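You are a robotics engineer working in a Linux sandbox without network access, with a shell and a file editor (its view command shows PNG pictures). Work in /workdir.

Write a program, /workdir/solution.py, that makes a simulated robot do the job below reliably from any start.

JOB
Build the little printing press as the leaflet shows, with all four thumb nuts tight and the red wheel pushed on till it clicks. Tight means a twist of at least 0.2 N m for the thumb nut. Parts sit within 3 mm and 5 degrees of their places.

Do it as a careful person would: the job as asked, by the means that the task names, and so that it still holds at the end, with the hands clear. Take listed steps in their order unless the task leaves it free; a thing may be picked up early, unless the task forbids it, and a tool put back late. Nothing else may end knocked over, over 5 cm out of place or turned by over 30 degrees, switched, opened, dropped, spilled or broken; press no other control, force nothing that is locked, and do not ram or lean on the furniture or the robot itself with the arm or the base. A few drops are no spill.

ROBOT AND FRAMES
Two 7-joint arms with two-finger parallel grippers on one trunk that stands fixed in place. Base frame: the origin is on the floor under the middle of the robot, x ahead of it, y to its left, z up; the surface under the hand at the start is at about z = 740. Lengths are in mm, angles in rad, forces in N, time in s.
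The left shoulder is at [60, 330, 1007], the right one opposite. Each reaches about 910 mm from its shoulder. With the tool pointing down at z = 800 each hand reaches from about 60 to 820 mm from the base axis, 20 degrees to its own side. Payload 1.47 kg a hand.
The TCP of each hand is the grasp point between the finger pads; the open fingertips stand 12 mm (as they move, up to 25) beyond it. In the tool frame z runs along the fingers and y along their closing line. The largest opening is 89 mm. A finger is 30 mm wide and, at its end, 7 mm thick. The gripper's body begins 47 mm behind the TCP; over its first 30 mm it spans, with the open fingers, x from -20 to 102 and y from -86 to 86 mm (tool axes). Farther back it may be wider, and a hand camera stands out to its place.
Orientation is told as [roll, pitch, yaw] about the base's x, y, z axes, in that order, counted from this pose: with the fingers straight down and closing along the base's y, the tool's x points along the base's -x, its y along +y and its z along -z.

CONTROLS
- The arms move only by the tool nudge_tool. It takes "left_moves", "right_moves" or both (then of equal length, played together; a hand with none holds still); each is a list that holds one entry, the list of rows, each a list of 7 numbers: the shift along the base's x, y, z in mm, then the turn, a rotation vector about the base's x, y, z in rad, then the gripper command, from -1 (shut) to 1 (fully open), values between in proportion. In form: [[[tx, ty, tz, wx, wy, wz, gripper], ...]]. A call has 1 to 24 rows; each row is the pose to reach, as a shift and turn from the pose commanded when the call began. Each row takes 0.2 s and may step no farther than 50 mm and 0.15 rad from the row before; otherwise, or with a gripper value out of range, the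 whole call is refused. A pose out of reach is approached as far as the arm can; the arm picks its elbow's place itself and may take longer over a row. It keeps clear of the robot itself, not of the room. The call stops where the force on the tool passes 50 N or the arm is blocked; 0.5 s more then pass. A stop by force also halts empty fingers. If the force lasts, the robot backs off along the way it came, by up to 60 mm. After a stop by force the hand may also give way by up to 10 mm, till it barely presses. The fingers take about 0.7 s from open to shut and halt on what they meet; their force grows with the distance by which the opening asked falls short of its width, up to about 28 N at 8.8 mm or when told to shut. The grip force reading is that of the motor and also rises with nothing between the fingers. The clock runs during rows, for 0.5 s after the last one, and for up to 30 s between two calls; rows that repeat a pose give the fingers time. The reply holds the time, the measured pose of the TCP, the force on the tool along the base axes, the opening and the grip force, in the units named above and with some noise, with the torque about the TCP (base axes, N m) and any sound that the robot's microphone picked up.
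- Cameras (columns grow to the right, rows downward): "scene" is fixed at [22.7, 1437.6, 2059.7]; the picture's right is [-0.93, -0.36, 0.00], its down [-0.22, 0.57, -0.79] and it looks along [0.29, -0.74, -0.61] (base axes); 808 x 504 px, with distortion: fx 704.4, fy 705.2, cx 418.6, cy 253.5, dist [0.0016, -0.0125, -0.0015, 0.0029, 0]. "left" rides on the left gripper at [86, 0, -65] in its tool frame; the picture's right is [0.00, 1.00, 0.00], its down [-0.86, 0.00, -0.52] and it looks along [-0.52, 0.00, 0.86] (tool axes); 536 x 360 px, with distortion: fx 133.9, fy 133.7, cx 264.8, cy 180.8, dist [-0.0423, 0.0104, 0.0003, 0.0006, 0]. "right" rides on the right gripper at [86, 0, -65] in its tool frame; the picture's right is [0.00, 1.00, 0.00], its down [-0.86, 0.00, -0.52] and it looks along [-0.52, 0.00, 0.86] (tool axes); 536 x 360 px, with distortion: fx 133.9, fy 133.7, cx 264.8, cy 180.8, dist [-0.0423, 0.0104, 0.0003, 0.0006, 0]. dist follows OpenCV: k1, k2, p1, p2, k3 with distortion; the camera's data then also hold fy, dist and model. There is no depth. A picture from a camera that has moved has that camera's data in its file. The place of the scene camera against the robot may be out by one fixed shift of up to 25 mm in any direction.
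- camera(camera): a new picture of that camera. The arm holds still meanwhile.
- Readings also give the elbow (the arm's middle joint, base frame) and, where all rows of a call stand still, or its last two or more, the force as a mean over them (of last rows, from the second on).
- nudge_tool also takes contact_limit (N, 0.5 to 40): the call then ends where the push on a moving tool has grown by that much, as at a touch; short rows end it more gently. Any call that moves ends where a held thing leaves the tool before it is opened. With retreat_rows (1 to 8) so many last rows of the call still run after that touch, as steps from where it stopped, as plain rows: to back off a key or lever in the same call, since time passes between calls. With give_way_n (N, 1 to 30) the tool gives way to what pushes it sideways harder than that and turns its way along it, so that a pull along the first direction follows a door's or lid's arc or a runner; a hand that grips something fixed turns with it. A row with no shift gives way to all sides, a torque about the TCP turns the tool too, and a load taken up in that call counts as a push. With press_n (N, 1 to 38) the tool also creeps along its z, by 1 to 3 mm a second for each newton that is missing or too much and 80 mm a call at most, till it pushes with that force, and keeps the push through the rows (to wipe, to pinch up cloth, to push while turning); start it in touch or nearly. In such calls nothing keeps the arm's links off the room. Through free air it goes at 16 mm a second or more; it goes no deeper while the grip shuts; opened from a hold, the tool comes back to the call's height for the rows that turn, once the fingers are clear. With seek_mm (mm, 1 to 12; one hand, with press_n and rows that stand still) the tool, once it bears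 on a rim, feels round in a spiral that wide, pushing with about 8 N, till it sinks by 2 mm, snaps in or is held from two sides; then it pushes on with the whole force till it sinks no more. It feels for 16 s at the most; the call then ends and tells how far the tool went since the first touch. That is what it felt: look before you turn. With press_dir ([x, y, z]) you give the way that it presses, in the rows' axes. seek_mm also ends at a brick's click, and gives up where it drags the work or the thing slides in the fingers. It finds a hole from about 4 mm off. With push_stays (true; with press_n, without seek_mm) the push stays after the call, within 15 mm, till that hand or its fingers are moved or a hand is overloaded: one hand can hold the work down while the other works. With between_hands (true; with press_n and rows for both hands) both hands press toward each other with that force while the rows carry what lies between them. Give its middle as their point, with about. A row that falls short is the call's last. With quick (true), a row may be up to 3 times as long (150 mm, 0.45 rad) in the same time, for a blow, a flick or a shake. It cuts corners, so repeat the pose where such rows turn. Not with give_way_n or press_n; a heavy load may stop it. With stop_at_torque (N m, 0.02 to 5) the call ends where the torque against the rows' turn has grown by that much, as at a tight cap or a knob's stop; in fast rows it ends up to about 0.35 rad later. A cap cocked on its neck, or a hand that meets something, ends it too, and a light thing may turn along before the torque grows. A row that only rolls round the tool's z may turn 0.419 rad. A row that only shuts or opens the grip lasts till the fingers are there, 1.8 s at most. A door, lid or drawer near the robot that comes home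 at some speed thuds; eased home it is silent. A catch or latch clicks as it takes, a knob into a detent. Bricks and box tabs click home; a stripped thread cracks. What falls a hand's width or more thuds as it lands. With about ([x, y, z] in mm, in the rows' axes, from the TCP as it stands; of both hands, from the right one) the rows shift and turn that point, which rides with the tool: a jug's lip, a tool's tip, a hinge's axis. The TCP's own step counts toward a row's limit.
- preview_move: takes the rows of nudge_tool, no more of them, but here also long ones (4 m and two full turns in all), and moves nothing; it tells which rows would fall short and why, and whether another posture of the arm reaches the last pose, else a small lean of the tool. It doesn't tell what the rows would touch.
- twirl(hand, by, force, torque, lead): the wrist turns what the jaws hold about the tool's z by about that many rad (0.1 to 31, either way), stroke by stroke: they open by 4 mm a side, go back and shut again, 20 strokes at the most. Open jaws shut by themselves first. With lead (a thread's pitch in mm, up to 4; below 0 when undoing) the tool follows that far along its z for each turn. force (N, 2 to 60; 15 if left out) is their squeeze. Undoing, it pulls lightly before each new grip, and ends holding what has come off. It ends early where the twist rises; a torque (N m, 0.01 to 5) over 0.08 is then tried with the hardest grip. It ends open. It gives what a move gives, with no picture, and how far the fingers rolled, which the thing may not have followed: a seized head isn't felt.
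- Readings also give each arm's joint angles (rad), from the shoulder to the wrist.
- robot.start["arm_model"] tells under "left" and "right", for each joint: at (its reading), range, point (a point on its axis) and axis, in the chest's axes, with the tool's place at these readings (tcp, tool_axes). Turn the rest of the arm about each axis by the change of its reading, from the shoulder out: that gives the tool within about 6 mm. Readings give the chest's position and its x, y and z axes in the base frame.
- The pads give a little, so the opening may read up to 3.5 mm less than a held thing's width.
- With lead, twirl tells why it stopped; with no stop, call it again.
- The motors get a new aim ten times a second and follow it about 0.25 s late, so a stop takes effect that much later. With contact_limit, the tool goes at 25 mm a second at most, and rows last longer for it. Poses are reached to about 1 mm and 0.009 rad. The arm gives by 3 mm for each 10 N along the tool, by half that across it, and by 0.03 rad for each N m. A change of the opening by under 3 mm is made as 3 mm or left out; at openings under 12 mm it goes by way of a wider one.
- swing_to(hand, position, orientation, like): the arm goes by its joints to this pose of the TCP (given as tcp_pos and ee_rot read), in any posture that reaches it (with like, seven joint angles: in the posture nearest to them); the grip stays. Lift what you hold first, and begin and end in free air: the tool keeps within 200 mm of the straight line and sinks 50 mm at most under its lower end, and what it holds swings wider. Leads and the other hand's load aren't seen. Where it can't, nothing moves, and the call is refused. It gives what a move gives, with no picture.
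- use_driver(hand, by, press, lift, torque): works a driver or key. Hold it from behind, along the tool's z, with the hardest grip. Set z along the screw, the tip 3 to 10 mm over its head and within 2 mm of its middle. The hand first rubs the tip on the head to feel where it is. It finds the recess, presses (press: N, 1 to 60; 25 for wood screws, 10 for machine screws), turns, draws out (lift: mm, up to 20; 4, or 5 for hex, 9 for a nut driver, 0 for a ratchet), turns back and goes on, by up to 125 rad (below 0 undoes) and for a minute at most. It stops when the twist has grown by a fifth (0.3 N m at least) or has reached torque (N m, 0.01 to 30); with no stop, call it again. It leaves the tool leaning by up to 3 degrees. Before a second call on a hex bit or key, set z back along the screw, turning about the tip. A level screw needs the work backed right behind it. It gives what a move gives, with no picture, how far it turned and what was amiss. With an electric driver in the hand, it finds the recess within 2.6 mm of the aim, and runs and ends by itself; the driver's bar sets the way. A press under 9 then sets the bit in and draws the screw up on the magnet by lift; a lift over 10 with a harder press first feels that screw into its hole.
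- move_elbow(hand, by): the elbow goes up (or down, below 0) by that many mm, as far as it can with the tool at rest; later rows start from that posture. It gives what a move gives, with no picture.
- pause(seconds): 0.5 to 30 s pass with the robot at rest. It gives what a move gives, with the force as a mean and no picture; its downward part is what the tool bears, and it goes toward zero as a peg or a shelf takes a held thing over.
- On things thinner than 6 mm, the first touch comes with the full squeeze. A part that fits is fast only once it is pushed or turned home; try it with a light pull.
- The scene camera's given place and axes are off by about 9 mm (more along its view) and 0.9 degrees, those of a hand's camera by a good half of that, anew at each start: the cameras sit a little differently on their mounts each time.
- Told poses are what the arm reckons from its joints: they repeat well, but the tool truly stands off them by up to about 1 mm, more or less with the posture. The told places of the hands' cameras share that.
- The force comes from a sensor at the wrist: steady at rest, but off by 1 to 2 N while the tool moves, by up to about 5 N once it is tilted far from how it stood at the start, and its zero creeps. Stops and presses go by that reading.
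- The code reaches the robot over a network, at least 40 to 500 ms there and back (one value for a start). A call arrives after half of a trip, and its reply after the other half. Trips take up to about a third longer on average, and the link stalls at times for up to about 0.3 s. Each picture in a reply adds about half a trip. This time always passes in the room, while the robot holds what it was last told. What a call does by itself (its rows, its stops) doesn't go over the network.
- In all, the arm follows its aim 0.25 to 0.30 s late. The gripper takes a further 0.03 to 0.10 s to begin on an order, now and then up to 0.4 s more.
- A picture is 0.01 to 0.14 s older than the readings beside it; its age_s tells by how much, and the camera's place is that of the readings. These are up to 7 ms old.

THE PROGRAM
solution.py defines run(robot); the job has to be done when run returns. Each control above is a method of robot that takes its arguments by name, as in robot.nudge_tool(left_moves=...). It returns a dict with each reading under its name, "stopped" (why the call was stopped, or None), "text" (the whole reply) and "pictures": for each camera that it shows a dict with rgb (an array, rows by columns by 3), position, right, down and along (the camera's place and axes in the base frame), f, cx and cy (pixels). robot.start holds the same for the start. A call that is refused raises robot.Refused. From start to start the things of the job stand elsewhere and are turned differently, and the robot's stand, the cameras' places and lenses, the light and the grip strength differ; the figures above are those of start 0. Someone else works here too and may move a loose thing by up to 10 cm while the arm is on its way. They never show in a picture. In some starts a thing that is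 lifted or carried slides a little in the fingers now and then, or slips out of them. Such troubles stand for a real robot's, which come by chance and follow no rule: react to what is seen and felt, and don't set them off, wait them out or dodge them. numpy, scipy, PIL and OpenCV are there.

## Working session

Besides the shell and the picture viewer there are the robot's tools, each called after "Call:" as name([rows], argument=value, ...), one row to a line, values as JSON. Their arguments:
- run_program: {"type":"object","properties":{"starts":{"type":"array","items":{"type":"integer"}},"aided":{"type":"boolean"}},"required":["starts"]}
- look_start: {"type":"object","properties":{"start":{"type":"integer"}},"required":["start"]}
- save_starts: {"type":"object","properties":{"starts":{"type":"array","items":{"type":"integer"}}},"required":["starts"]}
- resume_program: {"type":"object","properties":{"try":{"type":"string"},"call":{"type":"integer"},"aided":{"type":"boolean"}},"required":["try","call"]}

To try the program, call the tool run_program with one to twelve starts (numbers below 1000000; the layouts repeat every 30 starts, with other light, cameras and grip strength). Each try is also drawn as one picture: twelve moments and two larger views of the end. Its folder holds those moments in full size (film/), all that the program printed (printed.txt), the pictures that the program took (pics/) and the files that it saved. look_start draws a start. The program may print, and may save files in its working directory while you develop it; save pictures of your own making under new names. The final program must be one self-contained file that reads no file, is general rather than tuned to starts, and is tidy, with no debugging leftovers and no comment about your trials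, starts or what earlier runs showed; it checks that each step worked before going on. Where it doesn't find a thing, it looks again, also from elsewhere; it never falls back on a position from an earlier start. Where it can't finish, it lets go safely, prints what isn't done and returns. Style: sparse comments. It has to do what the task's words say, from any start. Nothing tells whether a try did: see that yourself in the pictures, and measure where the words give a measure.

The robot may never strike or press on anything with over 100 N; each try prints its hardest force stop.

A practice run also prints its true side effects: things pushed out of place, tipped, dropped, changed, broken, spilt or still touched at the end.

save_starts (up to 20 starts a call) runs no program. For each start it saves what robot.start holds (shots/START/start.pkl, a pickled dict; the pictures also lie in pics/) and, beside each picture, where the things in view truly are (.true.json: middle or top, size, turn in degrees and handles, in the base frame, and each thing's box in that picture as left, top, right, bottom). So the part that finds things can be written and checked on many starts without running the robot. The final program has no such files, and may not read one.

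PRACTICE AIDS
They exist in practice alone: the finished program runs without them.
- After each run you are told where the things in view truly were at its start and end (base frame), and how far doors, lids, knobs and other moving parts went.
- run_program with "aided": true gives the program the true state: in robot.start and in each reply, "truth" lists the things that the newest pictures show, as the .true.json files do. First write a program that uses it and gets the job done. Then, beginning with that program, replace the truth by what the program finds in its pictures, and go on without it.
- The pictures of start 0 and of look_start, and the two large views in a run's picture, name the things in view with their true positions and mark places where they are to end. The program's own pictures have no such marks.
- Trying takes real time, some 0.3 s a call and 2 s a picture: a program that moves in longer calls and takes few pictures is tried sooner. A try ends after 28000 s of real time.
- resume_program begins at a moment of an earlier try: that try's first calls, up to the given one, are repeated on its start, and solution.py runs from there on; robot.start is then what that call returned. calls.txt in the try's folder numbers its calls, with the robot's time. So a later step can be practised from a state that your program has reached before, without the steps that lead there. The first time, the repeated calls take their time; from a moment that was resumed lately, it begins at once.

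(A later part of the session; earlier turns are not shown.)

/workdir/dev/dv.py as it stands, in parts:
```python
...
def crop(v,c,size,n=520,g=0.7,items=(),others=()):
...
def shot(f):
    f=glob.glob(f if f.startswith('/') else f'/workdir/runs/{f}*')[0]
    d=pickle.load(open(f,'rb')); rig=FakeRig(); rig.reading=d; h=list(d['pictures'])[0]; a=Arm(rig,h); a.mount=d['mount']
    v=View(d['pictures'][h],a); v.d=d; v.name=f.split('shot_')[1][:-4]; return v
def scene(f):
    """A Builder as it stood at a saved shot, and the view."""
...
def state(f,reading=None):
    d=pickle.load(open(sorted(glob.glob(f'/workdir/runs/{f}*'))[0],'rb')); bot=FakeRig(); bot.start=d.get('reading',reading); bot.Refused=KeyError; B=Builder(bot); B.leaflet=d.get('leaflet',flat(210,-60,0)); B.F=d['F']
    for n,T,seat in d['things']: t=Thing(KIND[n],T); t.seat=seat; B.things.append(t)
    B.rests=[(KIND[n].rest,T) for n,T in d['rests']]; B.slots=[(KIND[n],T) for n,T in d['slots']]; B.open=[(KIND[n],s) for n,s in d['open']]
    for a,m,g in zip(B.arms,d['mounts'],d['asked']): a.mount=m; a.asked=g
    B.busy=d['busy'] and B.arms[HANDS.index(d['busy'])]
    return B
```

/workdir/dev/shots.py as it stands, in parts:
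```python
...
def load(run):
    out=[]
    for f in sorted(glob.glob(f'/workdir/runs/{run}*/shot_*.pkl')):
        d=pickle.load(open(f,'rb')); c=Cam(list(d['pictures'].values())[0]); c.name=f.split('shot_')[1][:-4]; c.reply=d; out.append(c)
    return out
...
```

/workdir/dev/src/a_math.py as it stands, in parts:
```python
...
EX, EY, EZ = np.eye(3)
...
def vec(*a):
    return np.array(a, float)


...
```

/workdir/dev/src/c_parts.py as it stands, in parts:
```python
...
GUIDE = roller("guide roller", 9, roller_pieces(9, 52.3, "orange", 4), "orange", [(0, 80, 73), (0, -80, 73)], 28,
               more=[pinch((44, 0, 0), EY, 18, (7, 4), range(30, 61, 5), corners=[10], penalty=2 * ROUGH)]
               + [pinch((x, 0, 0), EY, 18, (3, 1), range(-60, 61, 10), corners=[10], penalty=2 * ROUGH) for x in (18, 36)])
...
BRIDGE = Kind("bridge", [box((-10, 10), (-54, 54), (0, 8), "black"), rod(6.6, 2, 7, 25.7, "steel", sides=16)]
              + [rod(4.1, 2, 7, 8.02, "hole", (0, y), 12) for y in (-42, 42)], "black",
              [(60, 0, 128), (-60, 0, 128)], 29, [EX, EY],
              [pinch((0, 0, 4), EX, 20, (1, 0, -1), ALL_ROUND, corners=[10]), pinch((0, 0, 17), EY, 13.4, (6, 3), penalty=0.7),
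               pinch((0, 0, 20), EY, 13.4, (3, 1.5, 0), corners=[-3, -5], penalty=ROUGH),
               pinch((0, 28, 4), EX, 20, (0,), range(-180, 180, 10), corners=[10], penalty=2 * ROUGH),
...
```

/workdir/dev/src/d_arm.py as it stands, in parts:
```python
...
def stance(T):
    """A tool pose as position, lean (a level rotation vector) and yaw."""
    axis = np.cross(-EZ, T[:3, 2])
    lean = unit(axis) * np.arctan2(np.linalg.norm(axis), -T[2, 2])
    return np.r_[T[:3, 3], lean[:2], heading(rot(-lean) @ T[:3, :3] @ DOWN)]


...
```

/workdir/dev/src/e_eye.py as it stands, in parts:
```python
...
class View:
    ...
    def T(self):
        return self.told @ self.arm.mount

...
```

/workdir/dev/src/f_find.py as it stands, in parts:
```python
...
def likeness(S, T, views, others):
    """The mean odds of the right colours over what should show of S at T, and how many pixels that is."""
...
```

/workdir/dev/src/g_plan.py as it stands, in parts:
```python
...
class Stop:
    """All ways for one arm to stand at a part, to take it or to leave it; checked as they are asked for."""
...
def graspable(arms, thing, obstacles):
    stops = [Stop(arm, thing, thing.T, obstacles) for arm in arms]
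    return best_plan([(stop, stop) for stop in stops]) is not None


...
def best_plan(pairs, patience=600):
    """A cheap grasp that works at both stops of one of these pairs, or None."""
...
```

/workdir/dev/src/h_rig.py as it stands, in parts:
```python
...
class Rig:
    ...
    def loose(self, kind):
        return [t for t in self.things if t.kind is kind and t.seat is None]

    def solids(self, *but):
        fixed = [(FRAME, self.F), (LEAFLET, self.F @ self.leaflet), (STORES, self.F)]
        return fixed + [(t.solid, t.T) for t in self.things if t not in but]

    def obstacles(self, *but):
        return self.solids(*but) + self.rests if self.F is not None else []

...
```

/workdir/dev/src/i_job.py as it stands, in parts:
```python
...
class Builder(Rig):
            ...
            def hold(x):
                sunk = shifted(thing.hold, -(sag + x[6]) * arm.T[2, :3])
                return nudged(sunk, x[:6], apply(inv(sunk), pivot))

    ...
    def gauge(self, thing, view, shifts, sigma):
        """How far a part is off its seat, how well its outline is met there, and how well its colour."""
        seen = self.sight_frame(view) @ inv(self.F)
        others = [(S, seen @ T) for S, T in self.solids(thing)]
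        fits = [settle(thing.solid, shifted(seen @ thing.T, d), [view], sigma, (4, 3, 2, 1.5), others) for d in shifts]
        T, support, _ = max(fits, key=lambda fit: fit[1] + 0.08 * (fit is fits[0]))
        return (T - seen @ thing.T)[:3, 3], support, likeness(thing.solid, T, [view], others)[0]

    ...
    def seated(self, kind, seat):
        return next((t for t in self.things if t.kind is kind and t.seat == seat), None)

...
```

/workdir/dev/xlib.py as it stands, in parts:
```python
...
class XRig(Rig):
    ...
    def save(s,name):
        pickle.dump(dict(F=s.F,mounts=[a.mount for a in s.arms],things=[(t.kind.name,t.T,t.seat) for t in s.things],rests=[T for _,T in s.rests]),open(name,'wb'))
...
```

View /workdir/runs/046_start1111/film.png

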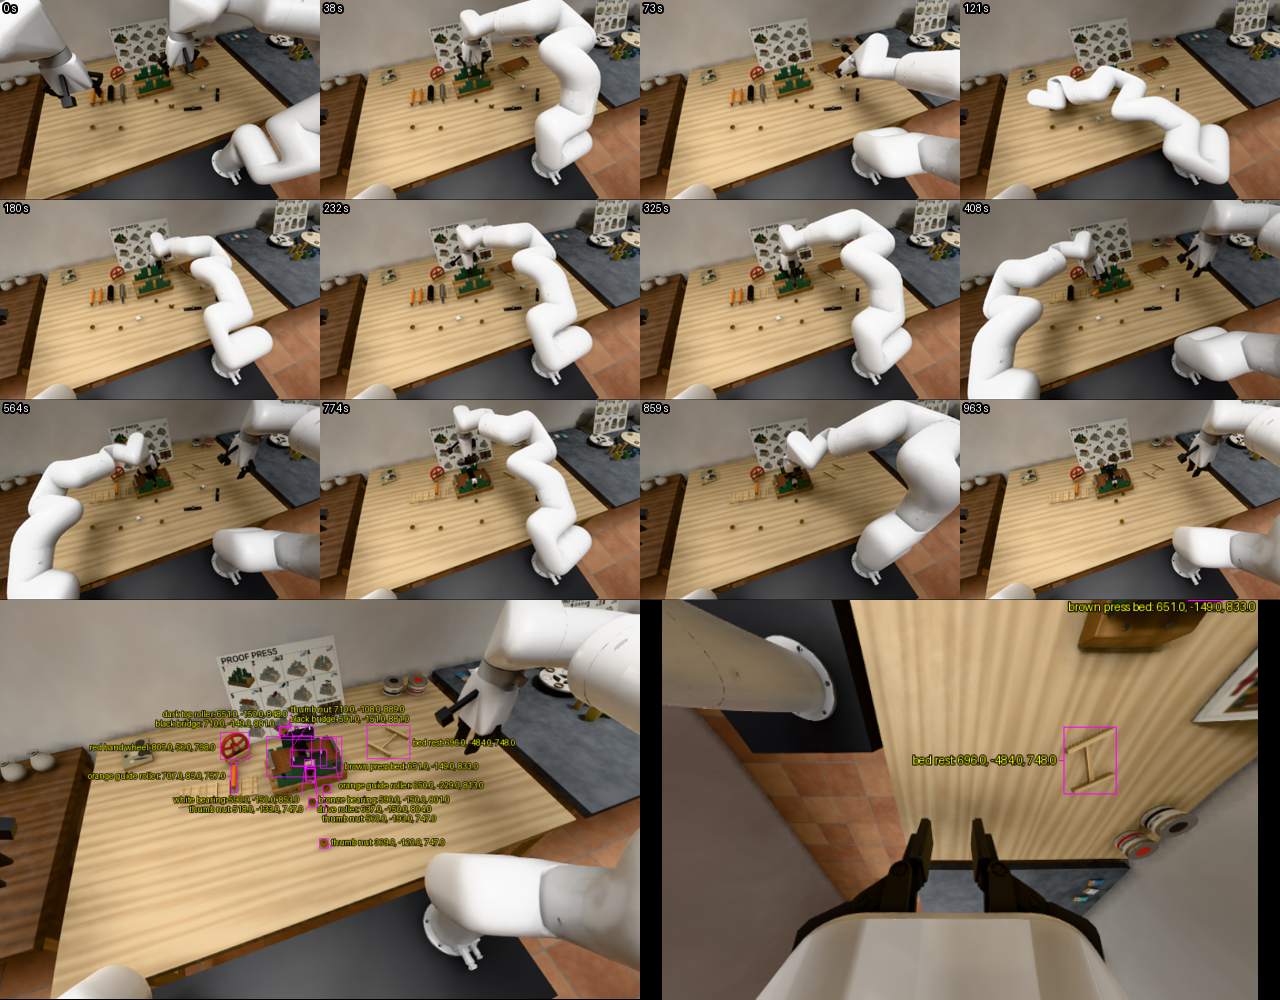

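View /workdir/runs/046_start1098/film.png

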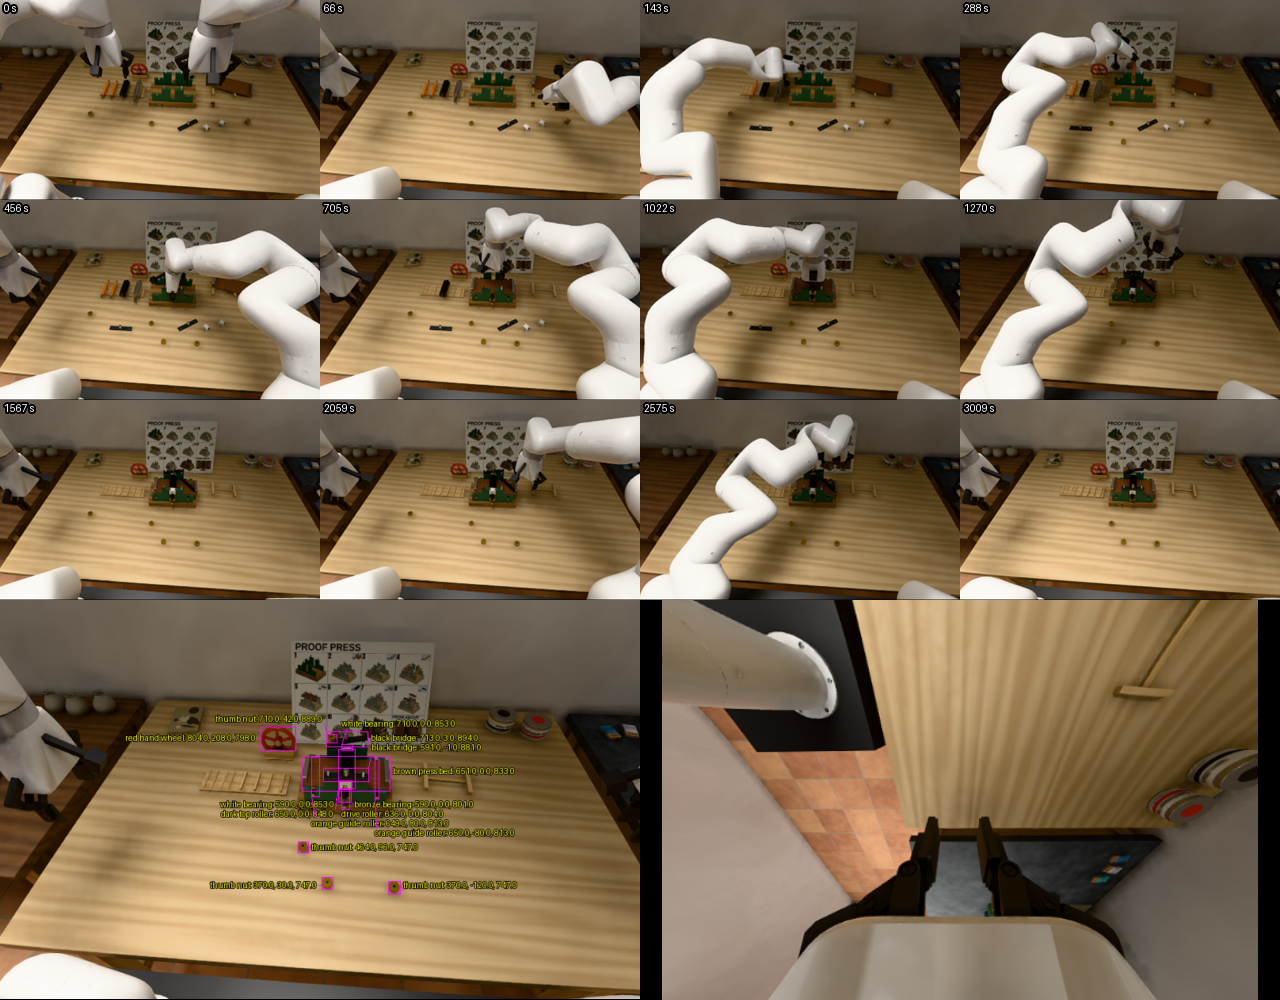

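```bash
cd /workdir/runs/046_start1098; grep -n -E "mount bridge|DROP|TRUE|rolled|slide bed|slid |take <.*bridge|creep|gauge" log.txt | awk -F: '$1>135' | cut -c1-150 | head -50; ls | grep shot_0[45] | tr '\n' ' '; cat /workdir/dev/dv.py
```

```text
140: 256    646     creep [ 0.4 -0.2  1.2] [ 0.1 -0.2  1.9] 
142: 259    651 gauge [ 0.3 -0.3 -0.5] 0.7 2.5 truth-est [ 0.1 -0.5 -0. ]
147: 266    669     creep [-0.4  0.1  0.2] [0.4 0.2 0. ] 
152: 275    689     creep [-0.  -0.3  0.2] [ 0.  -0.3  0.2] 
153: 276    691     creep [ 0.2 -0.1  1.2] [-0.2  0.1  1.4] 
155: 280    698 gauge [ 0.4  0.7 -1.6] 0.68 2.8 truth-est [ 1.  -0.5 -0. ]
158: 283    705   gauge [ 0.6  0.2 -0.2] 0.63 2.7 truth-est [ 1.  -0.5 -0. ]
163: 288    721     creep [ 0.3 -0.6 -0. ] [ 0.2 -0.2  0. ] 
168: 297    743     creep [ 0.6 -0.4  1.4] [-0.6 -0.1  1.8] STOP
170: 300    747 gauge [ 0.6 -0.  -0.5] 0.42 2.6 truth-est [ 1.  -0.5 -0. ]
173: 305    763   creep [ 0.4 -0.3  0.5] [-0.2 -0.2  0.1] 
176: 309    773 DROP white bearing@[672. -11. 913.]
180: 316    784 TRUE [([454.0, -167.0, 753.0], 0), ([669.0, -85.0, 843.0], 90)]
184: 321    801     creep [0.7 0.5 0.1] [0.1 0.1 0.1] 
186: 328    815   slid [ -5.    0.8 108. ] truth-est [ 1.  -0.3 -0. ]
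190: 333    832     creep [-0.1 -0.3 -0.1] [ 0.  -0.2 -0.1] 
195: 341    847     creep [0.3 0.1 0.6] [-0.1  0.1  0. ] 
197: 344    851 gauge [0.2 0.3 0.1] 0.66 2.1 truth-est [ 0.  -0.5  0. ]
200: 347    860   creep [-0.5  0.7  1.9] [0.1 0.4 1. ] STOP
204: 360    888     creep [ 0.5 -0.3 -0.4] [0.  0.1 0.2] 
206: 367    902   slid [  0.6   0.1 108. ] truth-est [-0.6 -0.6 -0. ]
211: 373    922       creep [-0.1 -0.1 -0.7] [-0.1  0.   0.6] 
215: 379    934       creep [ 0.3 -0.1  3.8] [-0.2 -0.1  0.3] STOP
222: 397    977     creep [-0.2 -0.1  0.5] [-0.1  0.3  0.3] 
227: 406    997     creep [ 1.2 -0.3  5.1] [0.1 0.1 0.5] STOP
228: 408   1003     creep [-0.2 -0.1  0.4] [ 0.8 -0.3  0.1] 
230: 411   1007 gauge [ 0.1 -0.1 -0.7] 0.77 2.9 truth-est [ 0.  -0.6 -0. ]
233: 414   1017   creep [ 0.4 -0.8  1.7] [-0.7 -0.2  2.2] 
235: 421   1028 mount bridge 0
236: 421   1028   take <left bridge@[470. -81. 753.] w13.4 gap37 d0 [-5.  8. 33.]->[ -0. -10. 180.]>
238: 426   1042     creep [ 0.4 -0.5  0.1] [ 0.1 -0.2 -0.1] 
243: 435   1063     creep [ 0.6 -0.   1.2] [0.1 0.1 1.9] 
245: 438   1067 gauge [ 0.2  0.1 -0.3] 0.46 2.4 truth-est [ 0.  -0.5  0.2]
246: 438   1067 take <left bridge@[430. 241. 753.] w20.0 gap44 d44 [-0. -0. 90.]->[-0. -0. 90.]>
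248: 442   1080   creep [ 0.   0.3 -0.4] [ 0.1 -0.2  0.3] 
250: 446   1089 DROP bridge@[652. -23. 921.]
254: 453   1100 TRUE [([659.0, -59.0, 858.0], 28), ([710.0, 0.0, 881.0], 0)]
255: 453   1100 mount bridge 1
263: 488   1206   slide bed@[650.   1. 833.] 20
266: 494   1234       creep [-0.2  0.  -0.3] [0.  0.1 0. ] 
268: 498   1243     slid [  0.4 -14.9  82. ] truth-est [ 0.6  0.4 -0. ]
273: 507   1259   rolled out
275: 507   1259     take <right bridge@[663. -84. 838.] w8.0 gap32 d0 [  -0.    0. -144.]->[   0.   -0. -144.]>
278: 514   1285       creep [ 0.2 -0.3 -0.1] [ 0.1 -0.1 -0.2] 
285: 521   1296     creep [-0.2  0.8  8.4] [-0.3  0.2  0.4] STOP
290: 532   1316 mount bridge 1
300: 538   1338 mount bridge 1
310: 544   1361 mount bridge 1
320: 550   1383 mount bridge 1
349: 669   1699 mount bridge 1
shot_0403_left_set_in.pkl shot_0411_left_.pkl shot_0425_left_take.pkl shot_0432_left_set_in.pkl shot_0438_left_.pkl shot_0441_left_take.pkl shot_0449_left_search_near.pkl shot_0451_left_search_near.pkl shot_0453_left_search_near.pkl shot_0455_left_search.pkl shot_0457_left_search.pkl shot_0459_left_search.pkl shot_0461_left_search.pkl shot_0463_left_search.pkl shot_0465_left_search.pkl shot_0470_right_search.pkl shot_0472_right_search.pkl shot_0474_right_search.pkl shot_0476_right_search.pkl shot_0478_right_search.pkl shot_0480_right_search.pkl shot_0482_right_search_near.pkl shot_0484_right_search_near.pkl shot_0488_right_search_near.pkl shot_0503_left_search_near.pkl shot_0505_left_search_near.pkl shot_0507_left_search_near.pkl shot_0513_right_take.pkl shot_0519_right_set_down.pkl shot_0526_right_search_near.pkl shot_0530_right_search_near.pkl shot_0532_right_search_near.pkl shot_0534_right_search_near.pkl shot_0536_right_search_near.pkl shot_0538_right_search_near.pkl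 shot_0540_right_search_near.pkl shot_0542_right_search_near.pkl shot_0544_right_search_near.pkl shot_0546_right_search_near.pkl shot_0548_right_search_near.pkl shot_0550_right_search_near.pkl shot_0552_right_search.pkl shot_0554_right_search.pkl shot_0556_right_search.pkl shot_0558_right_search.pkl shot_0560_right_search.pkl shot_0562_right_search.pkl shot_0567_left_search.pkl shot_0569_left_search.pkl shot_0571_left_search.pkl shot_0573_left_search.pkl shot_0575_left_search.pkl shot_0577_left_search.pkl shot_0581_left_search.pkl shot_0583_left_search.pkl shot_0585_left_search.pkl shot_0587_left_search.pkl shot_0589_left_search.pkl shot_0591_left_search.pkl shot_0596_right_search.pkl shot_0598_right_search.pkl import sys,glob,pickle,time,json
for f in sorted(glob.glob('/workdir/dev/src/*.py')): exec(compile(open(f).read(),f,'exec'))
from shots import sheet,gam
np.set_printoptions(suppress=True,linewidth=200,precision=2)
class FakeRig: pass
def dataset(run):
    rig=FakeRig(); arms={}; views=[]; truth={}
    for f in sorted(glob.glob(f'/workdir/runs/{run}/shot_*.pkl')):
        d=pickle.load(open(f,'rb')); rig.reading=d; h=list(d['pictures'])[0]
        if h not in arms: arms[h]=Arm(rig,h)
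        v=View(d['pictures'][h],arms[h]); v.name=f.split('shot_')[1][:-4]; views.append(v)
        for t in d.get('truth',[]): truth[(t['name'],tuple(t['centre']))]=t
    return arms,views,list(truth.values())
def overlay(v,items,size=500,pad=8,others=()):
    E=[v.edges(S,inv(v.T)@T,others) for S,T in items]; uv=np.vstack([e[1] for e in E]); o=np.concatenate([e[4] for e in E])
    if not len(uv): return np.zeros((10,10,3),np.uint8)
    x0,y0=np.maximum(uv.min(0)-pad,0).astype(int); x1,y1=(uv.max(0)+pad).astype(int)
    sub=(v.rgb[y0:y1,x0:x1]*255).astype(np.uint8); z=size/max(sub.shape[:2])
    im=gam(cv2.resize(sub,None,fx=z,fy=z,interpolation=cv2.INTER_CUBIC))
    for p,a in zip(uv,o): cv2.circle(im,tuple(np.round(((p-[x0,y0]+.5)*z-.5)*16).astype(int).tolist()),14,(255,0,0) if a else (0,255,255),-1,cv2.LINE_AA,4)
    return im[::-1,::-1].copy()
NAMES={'bronze bearing':'bronze bearing','drive roller':'drive roller','orange guide roller':'guide roller','brown press bed':'bed','dark top roller':'top roller','white bearing':'white bearing','black bridge':'bridge','thumb nut':'thumb nut','red hand wheel':'wheel'}
KIND={k.name:k for k in KINDS}; SOL={k.name:k.solid for k in KINDS}
def true_pose(t):
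    k=NAMES[t['name']]; S=SOL[k]; R=rot(EZ*np.radians(t['yaw']+90))
    return k,pose(np.array(t['centre'])-R@S.middle,R)
def crop(v,c,size,n=520,g=0.7,items=(),others=()):
    eye=v.T[:3,3]; d=unit(np.array(c,float)-eye); ex=-v.T[:3,0]; ex=unit(ex-d*(ex@d)); ey=np.cross(d,ex)
    a=np.linspace(-size/2,size/2,n); P=np.array(c)+a[None,:,None]*ex+a[:,None,None]*ey
    uv=v.project(apply(inv(v.T),P)).astype(np.float32)
    im=gam((np.clip(cv2.remap(v.rgb,uv[...,0],uv[...,1],cv2.INTER_CUBIC),0,1)*255).astype(np.uint8),g)
    for S,T in items:
        e=v.edges(S,inv(v.T)@T,others); r=apply(T,e[0])-eye; r=r/(r@d)[:,None]*np.linalg.norm(np.array(c)-eye)
        for p,o in zip(np.c_[r@ex,r@ey]/size*(n-1)+(n-1)/2,e[4]): cv2.circle(im,tuple(np.round(p*16).astype(int).tolist()),14,(255,0,0) if o else (0,255,255),-1,cv2.LINE_AA,4)
    return im
def shot(f):
    f=glob.glob(f if f.startswith('/') else f'/workdir/runs/{f}*')[0]
    d=pickle.load(open(f,'rb')); rig=FakeRig(); rig.reading=d; h=list(d['pictures'])[0]; a=Arm(rig,h); a.mount=d['mount']
    v=View(d['pictures'][h],a); v.d=d; v.name=f.split('shot_')[1][:-4]; return v
def scene(f):
    """A Builder as it stood at a saved shot, and the view."""
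    f=glob.glob(f'/workdir/runs/{f}*')[0]; d=pickle.load(open(f,'rb'))
    bot=FakeRig(); bot.start=d; bot.Refused=KeyError; B=Builder(bot); B.leaflet=d.get('leaflet',flat(210,-60,0)); B.F=d['F']; h=list(d['pictures'])[0]
    for n,T,seat in d['things']: t=Thing(KIND[n],T); t.seat=seat; B.things.append(t)
    a=B.arms[HANDS.index(h)]; a.mount=d['mount']
    if d.get('load'):
        n,hold,w=d['load']; c=B.loose(KIND[n]); a.load=t=c[d.get('index',0)]; t.hold,t.width=hold,w
    v=View(d['pictures'][h],a); v.d=d; return B,a,v
def state(f,reading=None):
    d=pickle.load(open(sorted(glob.glob(f'/workdir/runs/{f}*'))[0],'rb')); bot=FakeRig(); bot.start=d.get('reading',reading); bot.Refused=KeyError; B=Builder(bot); B.leaflet=d.get('leaflet',flat(210,-60,0)); B.F=d['F']
    for n,T,seat in d['things']: t=Thing(KIND[n],T); t.seat=seat; B.things.append(t)
    B.rests=[(KIND[n].rest,T) for n,T in d['rests']]; B.slots=[(KIND[n],T) for n,T in d['slots']]; B.open=[(KIND[n],s) for n,s in d['open']]
    for a,m,g in zip(B.arms,d['mounts'],d['asked']): a.mount=m; a.asked=g
    B.busy=d['busy'] and B.arms[HANDS.index(d['busy'])]
    return B
```

```bash
cd /workdir/runs; for s in 1100 1137 1143; do echo == $s; grep " F " 046_start$s/log.txt | head -1; awk '/DROP guide/{p=1} p' 046_start$s/log.txt | grep -v -E "swing|frame|creep|load|examine" | cut -c1-140 | head -28; done
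```

```text
== 1100
  27     47   F [ 649.78 -100.17  739.96] 0.02 [227. -57.] 16 things []
  94    223 DROP guide roller@[627. -69. 913.]
  94    223 forget guide roller@[627. -69. 913.]
  94    223 search_near [627. -69.]
 103    236   near [627. -69.] ['thumb nut@[526. -67. 748.] lie0 truth-est [ 0.2 -0.5 -0.5]', 'guide roller@[616. -30. 804.] lie17 truth-est
 103    236 TRUE [([616.0, -31.0, 805.0], 108), ([701.0, 297.0, 757.0], 90)]
 103    236 mount guide roller 0
 103    236   take <left guide roller@[701. 298. 757.] w18 gap28 d0 [ -0.  -0. 178.]->[-0.  0.  0.]>
 110    253     held gap 18.0 truth-est [-0.1 -0.2 28.9]
 110    253   set_in <left guide roller@[701. 297. 757.] w18 gap28 d0 [ -0.   0. 178.]->[-0.  0.  0.]> 0
 154    352     !! Trouble the guide roller does not go in
 154    352 put_back left
 154    352   set_down left
 162    371 mount guide roller 0
 162    371   take <left guide roller@[701. 298. 757.] w18 gap42 d0 [ -0.   0. 178.]->[  -0.    0. -180.]>
 168    384     held gap 18.0 truth-est [-0.1 -0.1 29. ]
 168    384   set_in <left guide roller@[701. 298. 757.] w18 gap42 d0 [  0.   0. 178.]->[  -0.    0. -180.]> 0
 211    471     !! Trouble the guide roller does not go in
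 211    471 put_back left
 211    471   set_down left
 218    485 mount guide roller 0
 218    485   take <left guide roller@[702. 298. 757.] w18 gap42 d0 [ -0.  -0. 178.]->[ -24.    0. -180.]>
 224    497     held gap 18.0 truth-est [ 0.  -0.2 27.8]
 224    497   set_in <left guide roller@[702. 298. 757.] w18 gap42 d0 [  0.   0. 178.]->[ -24.    0. -180.]> 0
 267    581     !! Trouble the guide roller does not go in
 267    581 put_back left
 267    581   set_down left
 274    594 mount guide roller 0
 274    594   take <left guide roller@[703. 298. 757.] w18 gap42 d0 [  0.  -0. 178.]->[-0.  0.  0.]>
== 1137
  27     50   F [ 649.81 -100.24  740.06] -0.02 [215. -18.] 16 things []
 245    659 DROP guide roller@[617. -82. 914.]
 245    659 forget guide roller@[617. -82. 914.]
 245    659 search_near [617. -82.]
 254    677   near [617. -82.] [] missing ['guide roller']
 254    677 TRUE [([651.0, -20.0, 813.0], 90), ([624.0, -61.0, 814.0], 116)]
 254    677 mount guide roller 1
 254    677   search
 280    732     search_near [624. -62.]
 286    751       near [624. -62.] ['guide roller@[624. -64. 814.] lie30 truth-est [ 0.3  2.5 -0.5]'] missing []
 286    751     searched True
 286    751   shift
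 286    751   make_room guide roller@[624. -64. 814.]
 286    751   drag guide roller@[624. -64. 814.]
 286    751     drag plan None None
 286    751   rake guide roller@[624. -64. 814.]
 286    751   forget guide roller@[624. -64. 814.] True
 286    751   !! Trouble no guide roller can be taken
 286    751 search_near [624. -64.]
 292    774   near [624. -64.] ['guide roller@[624. -63. 815.] lie29 truth-est [-0.3  1.9 -0.8]'] missing []
 292    774 mount guide roller 1
 292    774   shift
 292    774   make_room guide roller@[624. -63. 815.]
 292    774   drag guide roller@[624. -63. 815.]
 292    774     drag plan None None
 292    774   rake guide roller@[624. -63. 815.]
 292    774   forget guide roller@[624. -63. 815.] True
 292    774   !! Trouble no guide roller can be taken
 292    774 search_near [624. -63.]
== 1143
  27     47   F [650.02 -98.7  739.99] 0.05 [218. -30.] 16 things []
 130    335 DROP guide roller@[625. -70. 916.]
 130    335 forget guide roller@[625. -70. 916.]
 130    335 search_near [625. -70.]
 137    345   near [625. -70.] ['guide roller@[619. -45. 811.] lie23 truth-est [-0.1 -1.9  0.5]'] missing []
 137    345 TRUE [([619.0, -47.0, 811.0], 113), ([688.0, 301.0, 757.0], 90)]
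 137    345 mount guide roller 0
 137    345   take <left guide roller@[688. 302. 757.] w18 gap42 d0 [  0.   0. 174.]->[0. 0. 0.]>
 144    366     held gap 17.9 truth-est [ 0.6 -0.7 28.1]
 144    366   set_in <left guide roller@[687. 303. 757.] w18 gap42 d0 [ -0.  -0. 174.]->[0. 0. 0.]> 0
 188    462     !! Trouble the guide roller does not go in
 188    462 put_back left
 188    462   set_down left
 196    481 mount guide roller 0
 196    481   take <left guide roller@[687. 303. 757.] w18 gap42 d0 [ -0.  -0. 174.]->[   0.    0. -180.]>
 202    493     held gap 17.9 truth-est [ 0.6 -0.7 28.2]
 202    493   set_in <left guide roller@[687. 303. 757.] w18 gap42 d0 [ -0.  -0. 174.]->[   0.    0. -180.]> 0
 245    592     !! Trouble the guide roller does not go in
 245    592 put_back left
 245    592   set_down left
 252    606 mount guide roller 0
 252    606   take <left guide roller@[688. 303. 757.] w18 gap42 d0 [  0.   0. 174.]->[ -24.   -0. -180.]>
 258    619     held gap 17.9 truth-est [ 0.7 -0.7 29.2]
 258    619   set_in <left guide roller@[687. 303. 757.] w18 gap42 d0 [ -0.  -0. 174.]->[ -24.   -0. -180.]> 0
 301    720     !! Trouble the guide roller does not go in
 301    720 put_back left
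 301    720   set_down left
 308    734 mount guide roller 0
 308    734   take <left guide roller@[688. 303. 757.] w18 gap42 d0 [  0.  -0. 174.]->[0. 0. 0.]>
```

```bash
cd /workdir/dev; export OMP_NUM_THREADS=1 OPENBLAS_NUM_THREADS=1; cat > t_d1.py <<'E'
from dv import *
from PIL import Image
ims=[]
for run,n in (('046_start1100','0103'),('046_start1137','0286'),('046_start1143','0137')):
    fs=sorted(glob.glob(f'/workdir/runs/{run}/shot_*'))
    fs=[f for f in fs if f.split('shot_')[1][:4]<=n][-3:]
    row=[]
    for f in fs:
        v=shot(f); F=v.d['F']
        row.append(crop(v,F[:3,3]+vec(-20,50,70),260,400))
    ims.append(np.hstack(row))
Image.fromarray(np.vstack(ims)).save('/tmp/a.png')
E
python t_d1.py; cd ../runs; for s in 1100 1143; do echo == $s; grep -v -E "swing|frame|creep|load|examine" 046_start$s/log.txt | cut -c1-140 | tail -22; done
```

```text
== 1100
1980   4329     searched True
1980   4329   shift
1980   4329   make_room guide roller@[648. -30. 798.]
1980   4329   drag guide roller@[648. -30. 798.]
1980   4329     drag plan None None
1980   4329   rake guide roller@[648. -30. 798.]
1980   4329   forget guide roller@[648. -30. 798.] True
1980   4329   !! Trouble no guide roller can be taken
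1980   4329 search_near [648. -30.]
1986   4352   near [648. -30.] ['guide roller@[647. -31. 798.] lie16 truth-est [-0.2 -0.3  0.7]'] missing []
1986   4352 mount guide roller 1
1986   4352   shift
1986   4352   make_room guide roller@[647. -31. 798.]
1986   4352   drag guide roller@[647. -31. 798.]
1986   4352     drag plan None None
1986   4352   rake guide roller@[647. -31. 798.]
1986   4352   forget guide roller@[647. -31. 798.] True
1986   4352   !! Trouble no guide roller can be taken
1986   4352 FAILED guide roller no guide roller can be taken
1986   4352 search_near [647. -31.]
1992   4376   near [647. -31.] ['guide roller@[648. -30. 798.] lie12 truth-est [-0.5 -0.9  0.6]'] missing []
1995   4386 end; cpu 535 MB 320
== 1143
1075   2422     searched True
1075   2422   shift
1075   2422   make_room guide roller@[617. -59. 814.]
1075   2422   drag guide roller@[617. -59. 814.]
1075   2422     drag plan None None
1075   2422   rake guide roller@[617. -59. 814.]
1075   2422   forget guide roller@[617. -59. 814.] True
1075   2422   !! Trouble no guide roller can be taken
1075   2422 search_near [617. -59.]
1081   2440   near [617. -59.] ['guide roller@[617. -59. 814.] lie29 truth-est [-0.9 -0.  -0.3]'] missing []
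1081   2440 mount guide roller 1
1081   2440   shift
1081   2440   make_room guide roller@[617. -59. 814.]
1081   2440   drag guide roller@[617. -59. 814.]
1081   2440     drag plan None None
1081   2440   rake guide roller@[617. -59. 814.]
1081   2440   forget guide roller@[617. -59. 814.] True
1081   2440   !! Trouble no guide roller can be taken
1081   2440 FAILED guide roller no guide roller can be taken
1081   2440 search_near [617. -59.]
1087   2459   near [617. -59.] ['guide roller@[617. -59. 814.] lie37 truth-est [-1.1  0.  -0. ]'] missing []
1090   2469 end; cpu 459 MB 334
```

View /tmp/a.png

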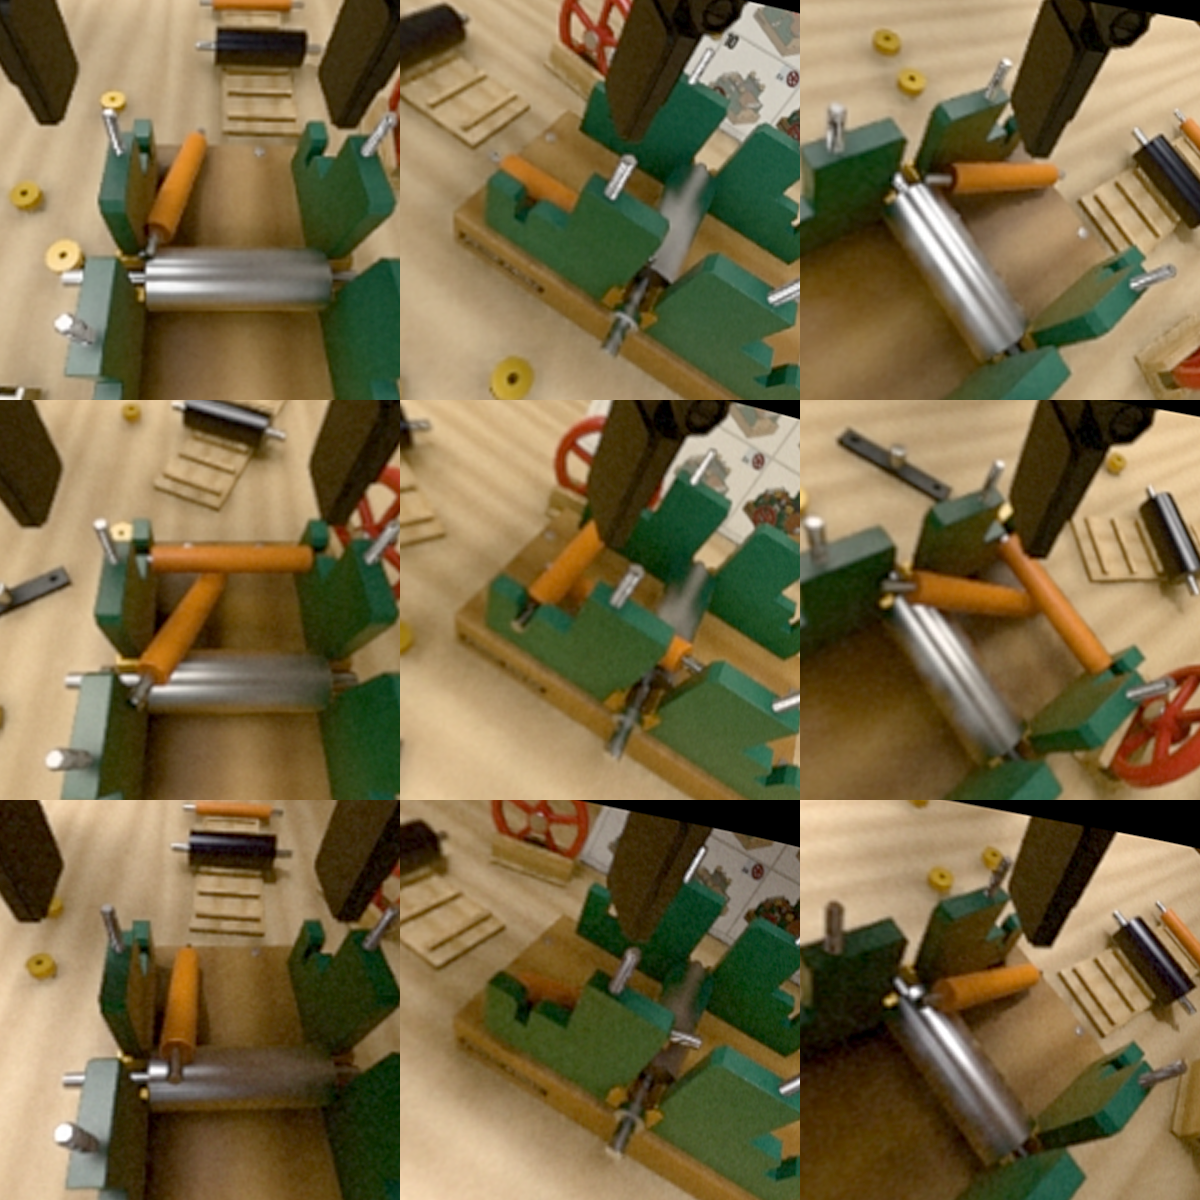

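```bash
cd /workdir/dev; export OMP_NUM_THREADS=1 OPENBLAS_NUM_THREADS=1; ls ../runs/046_start1100/state_01* ../runs/046_start1137/state_02* ../runs/046_start1143/state_01*; cat > t_d2.py <<'E'
from dv import *
for f in ('046_start1100/state_0103','046_start1137/shot_0292','046_start1143/state_0137'):
    B=state(f) if 'state' in f else scene(f)[0]
    for t in B.loose(GUIDE):
        print(f,t.middle,t.T[:3,0], graspable(B.arms,t,B.obstacles(t)), graspable(B.arms,t,B.obstacles(*[u for u in B.things if u.kind is GUIDE])))
        for a in B.arms:
            s=Stop(a,t,t.T,B.obstacles(*[u for u in B.things if u.kind is GUIDE])); p=best_plan([(s,s)])
            print('  ',a.hand,len(s.cost), p and (p.hold[:3,3],np.degrees(stance(t.T@p.turn@p.hold)[3:]),p.gap))
E
python t_d2.py
```

```text
../runs/046_start1100/state_0103.pkl
../runs/046_start1137/state_0217.pkl
../runs/046_start1137/state_0254.pkl
../runs/046_start1143/state_0105.pkl
../runs/046_start1143/state_0137.pkl
046_start1100/state_0103 [701.02 297.64 756.69] [ 1.   -0.04  0.  ] True True
   left 679 (array([ 0. ,  0. , 21.6]), array([ -0.01,  -0.06, 177.88]), np.float64(28.0))
   right 2 None
046_start1100/state_0103 [616.11 -30.2  803.97] [ 0.22  0.93 -0.29] True True
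   left 132 (array([42.01,  0.  , 23.5 ]), array([  -4.73,   10.29, -105.3 ]), np.float64(28.0))
   right 56 (array([42.01,  0.  , 23.5 ]), array([  -6.24,    4.56, -103.89]), np.float64(28.0))
046_start1143/state_0137 [687.64 302.1  757.  ] [-0.99  0.1   0.  ] True True
   left 806 (array([ 0.  ,  0.  , 22.85]), array([  0.  ,   0.  , 174.13]), np.float64(42.0))
   right 4 None
046_start1143/state_0137 [619.15 -45.1  810.54] [ 0.06  0.92 -0.38] True True
   left 34 (array([39.39,  0.  , 25.87]), array([-50.7 ,  23.55,  88.04]), np.float64(28.0))
   right 25 None
```

```bash
cd /workdir/dev; export OMP_NUM_THREADS=1 OPENBLAS_NUM_THREADS=1; awk '$1>=446 && $1<=540' ../runs/046_start1098/log.txt | grep -v swing | cut -c1-160; cat > t_d3.py <<'E'
from dv import *
last=None
for f in sorted(glob.glob('/workdir/runs/046_start1098/shot_*'))[60:]:
    d=pickle.load(open(f,'rb')); b=[(t['centre'],t['tilt']) for t in d['truth'] if 'bridge' in t['name']]
    if b!=last and len(b)==2: print(f[-30:],b); last=b
E
python t_d3.py | head -20
```

```text
 446   1089 DROP bridge@[652. -23. 921.]
 446   1089 forget bridge@[652. -23. 921.]
 446   1089 search_near [652. -23.]
 453   1100   near [652. -23.] [] missing ['bridge']
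 453   1100 TRUE [([659.0, -59.0, 858.0], 28), ([710.0, 0.0, 881.0], 0)]
 453   1100 mount bridge 1
 453   1100   search
 480   1164     search_near [657. -50.]
 488   1206       near [657. -50.] ['bridge@[668. -65. 837.] lie101 truth-est [-3.9 -1.3 19.3]'] missing []
 488   1206     searched True
 488   1206   shift
 488   1206   make_room bridge@[668. -65. 837.]
 488   1206   slide bed@[650.   1. 833.] 20
 488   1206     take <left bed@[650.   1. 833.] w12 gap36 d36 [  0.   0. 180.]->[  0.   0. 180.]> 0
 494   1234       creep [-0.2  0.  -0.3] [0.  0.1 0. ] 
 495   1235       held gap 11.9 truth-est [ 1.  -0.7 -0. ]
 498   1243     slid [  0.4 -14.9  82. ] truth-est [ 0.6  0.4 -0. ]
 498   1243   forget bridge@[668. -65. 837.]
 498   1243   search_near [668. -65.]
 507   1259     near [668. -65.] ['bridge@[663. -84. 838.] lie90 truth-est [ 5.2 -7.6 -0.4]'] missing []
 507   1259   rolled out
 507   1259   shift
 507   1259     take <right bridge@[663. -84. 838.] w8.0 gap32 d0 [  -0.    0. -144.]->[   0.   -0. -144.]>
 513   1280       examine 0.51 [ 0.4  0.  -0.2  0.  -0.  -0.3] truth-est [ 4.9 -7.6 -0.2]
 514   1285       creep [ 0.2 -0.3 -0.1] [ 0.1 -0.1 -0.2] 
 516   1289       held gap 8.0 truth-est [ 4.9 -6.6 26.8]
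 516   1289     set_down right 0.0
 517   1291       !! Trouble the arm was stopped on its way
 517   1291 put_back right
 517   1291   set_down right
 519   1293     load 0.47 [-0.1  0.2 -0.2  0.  -0.2 -0. ] truth-est [ 5.1 -7.5  2.3]
 521   1296     creep [-0.2  0.8  8.4] [-0.3  0.2  0.4] STOP
 523   1301     forget bridge@[663. -83. 843.]
 523   1301 search_near [663. -83.]
 532   1316   near [663. -83.] ['bridge@[664. -83. 836.] lie89 truth-est [ 3.8 -8.1  1.9]'] missing []
 532   1316 mount bridge 1
 532   1316   shift
 532   1316   make_room bridge@[664. -83. 836.]
 532   1316   drag bridge@[664. -83. 836.]
 532   1316     drag plan None None
 532   1316   rake bridge@[664. -83. 836.]
 532   1316   forget bridge@[664. -83. 836.] True
 532   1316   !! Trouble no bridge can be taken
 532   1316 search_near [664. -83.]
 538   1338   near [664. -83.] ['bridge@[664. -83. 836.] lie89 truth-est [ 3.9 -8.   1.9]'] missing []
 538   1338 mount bridge 1
 538   1338   shift
 538   1338   make_room bridge@[664. -83. 836.]
 538   1338   drag bridge@[664. -83. 836.]
 538   1338     drag plan None None
 538   1338   rake bridge@[664. -83. 836.]
 538   1338   forget bridge@[664. -83. 836.] True
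 538   1338   !! Trouble no bridge can be taken
 538   1338 search_near [664. -83.]
hot_0314_right_search_near.pkl [([430.0, 241.0, 753.0], 0), ([471.0, -82.0, 753.0], 0)]
1098/shot_0432_left_set_in.pkl [([430.0, 241.0, 753.0], 0), ([710.0, 0.0, 909.0], 0)]
_start1098/shot_0438_left_.pkl [([430.0, 241.0, 753.0], 0), ([710.0, 0.0, 881.0], 0)]
shot_0449_left_search_near.pkl [([659.0, -59.0, 858.0], 28), ([710.0, 0.0, 881.0], 0)]
shot_0503_left_search_near.pkl [([663.0, -84.0, 838.0], 90), ([710.0, 0.0, 881.0], 0)]
8/shot_0519_right_set_down.pkl [([663.0, -84.0, 862.0], 90), ([712.0, 1.0, 889.0], 13)]
hot_0526_right_search_near.pkl [([663.0, -84.0, 838.0], 90), ([712.0, 1.0, 889.0], 13)]
8/shot_1066_right_set_down.pkl [([431.0, 240.0, 774.0], 90), ([713.0, 3.0, 894.0], 17)]
shot_1073_left_search_near.pkl [([430.0, 241.0, 750.0], 90), ([713.0, 3.0, 894.0], 17)]
1098/shot_1089_left_set_in.pkl [([589.0, 1.0, 910.0], 1), ([713.0, 3.0, 894.0], 17)]
_start1098/shot_1095_left_.pkl [([591.0, 0.0, 881.0], 1), ([713.0, 3.0, 894.0], 17)]
/shot_1108_left_centre_bed.pkl [([591.0, -1.0, 881.0], 0), ([713.0, 3.0, 894.0], 17)]
```

```bash
cd /workdir/dev; export OMP_NUM_THREADS=1 OPENBLAS_NUM_THREADS=1; for s in 1126 1114; do echo == $s; grep " F " ../runs/046_start$s/log.txt | head -1; awk '/DROP bridge/{p=1} p' ../runs/046_start$s/log.txt | grep -v -E "swing|frame|creep|load|examine" | cut -c1-140 | head -32; done
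```

```text
== 1126
  25     45   F [650.16 100.47 740.09] 0.02 [203.  21.] 16 things []
 348    793 DROP bridge@[595. 157. 920.]
 348    793 forget bridge@[595. 157. 920.]
 348    793 search_near [595. 157.]
 355    803   near [595. 157.] ['thumb nut@[508. 107. 748.] lie0 truth-est [ 0.5 -0.6 -0.6]'] missing ['bridge']
 355    803 TRUE [([605.0, 166.0, 881.0], 49), ([560.0, -378.0, 753.0], 0)]
 355    803 mount bridge 0
 355    803   take <right bridge@[ 560. -378.  752.] w13.4 gap37 d0 [  9.  23. 158.]->[  0. -25.   0.]>
 362    832     held gap 13.7 truth-est [ 0.7  0.5 29.5]
 362    832   set_in <right bridge@[ 560. -378.  753.] w13.4 gap37 d0 [  9.  23. 158.]->[  0. -25.   0.]> 0
 373    857 gauge [0.  0.8 0. ] 0.48 2.0 truth-est [-0.2  0.5  0.1]
 373    857 mount bridge 1
 373    857   search
 430    975     search_near [240. 130.]
 440   1027       near [240. 130.] [] missing ['bridge']
 440   1027     search_near [ 240. -130.]
 450   1052       near [ 240. -130.] [] missing ['bridge']
 506   1167     searched False
 506   1167   !! Stuck no bridge was found
 506   1167 FAILED bridge no bridge was found
 509   1202 end; cpu 190 MB 311
== 1114
  29     48   F [649.29   0.85 739.94] 0.01 [215. -15.] 16 things []
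 332    754 DROP bridge@[634. -75. 924.]
 332    754 forget bridge@[634. -75. 924.]
 332    754 search_near [634. -75.]
 339    764   near [634. -75.] [] missing ['bridge']
 339    764 TRUE [([651.0, -67.0, 851.0], 11), ([709.0, 1.0, 881.0], 0)]
 339    764 mount bridge 1
 339    764   search
 367    820     search_near [655. -66.]
 373    855       near [655. -66.] [] missing ['bridge']
 398    910     search_near [240. 130.]
 403    951       .. nudge_tool stop= None heard= None REACH [('right', array([207., 167., 920.]), array([ 1., -0.,  0.]))]
 405    954       near [240. 130.] [] missing ['bridge']
 405    954     search_near [ 240. -130.]
 411    972       near [ 240. -130.] [] missing ['bridge']
 440   1017     search_near [655. -67.]
 446   1059       near [655. -67.] [] missing ['bridge']
 473   1115     search_near [656. -66.]
 480   1157       near [656. -66.] [] missing ['bridge']
 480   1157     searched False
 480   1157   !! Stuck no bridge was found
 480   1157 FAILED bridge no bridge was found
 481   1173 end; cpu 246 MB 324
```

```bash
cd /workdir/dev; export OMP_NUM_THREADS=1 OPENBLAS_NUM_THREADS=1; cat > t_d4.py <<'E'
from dv import *
from PIL import Image
ims=[]
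for run,n,c in (('046_start1126','0355',(605,166,881)),('046_start1114','0339',(651,-67,851)),('046_start1098','0453',(659,-59,858))):
    fs=sorted(glob.glob(f'/workdir/runs/{run}/shot_*'))
    fs=[f for f in fs if f.split('shot_')[1][:4]<=n][-3:]
    ims.append(np.hstack([crop(shot(f),vec(*c),200,400) for f in fs]))
Image.fromarray(np.vstack(ims)).save('/tmp/a.png')
for n in ('0519','0526','1066','1089','1095','1098','1108'):
    B,a,v=scene('046_start1098/shot_'+n); t=B.seated(BRIDGE,0)
    print(n,likeness(t.solid,t.T,[v],B.solids(t)),B.gauge(t,v,[EZ*h for h in (0,6,12)],[1,1,3,.02,.02,.02]))
E
python t_d4.py
```

```text
0519 (np.float64(1.4602853372916875), np.float64(5672.107188159112)) (array([ 0.1 , -0.6 ,  0.61]), 0.22407225961192018, np.float64(1.4368333437143508))
0526 (np.float64(1.8748019399017095), np.float64(2608.072143779851)) (array([ 0.57, -0.21,  8.33]), 0.35526254342848046, np.float64(2.203130143331066))
1066 (np.float64(1.0), np.float64(1e-06)) (array([0., 0., 0.]), 0.0, np.float64(1.0))
1089 (np.float64(-1.4830855475502238), np.float64(410.329426209563)) (array([ 0.04, -0.19, 11.73]), 0.28433892514203724, np.float64(1.3738569267340306))
1095 (np.float64(-0.9174873877059461), np.float64(345.42879598213375)) (array([ 0.13, -0.64,  2.3 ]), 0.25442364805885126, np.float64(-0.8314854073252588))
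1098 (np.float64(0.03214172257416083), np.float64(922.2919222239819)) (array([ 0.51, -0.15,  3.93]), 0.22016150347311988, np.float64(0.22501315220323478))
1108 (np.float64(0.36376037655299803), np.float64(846.6333606674427)) (array([0.5 , 0.11, 3.94]), 0.22482135126499392, np.float64(0.6458111149618879))
```

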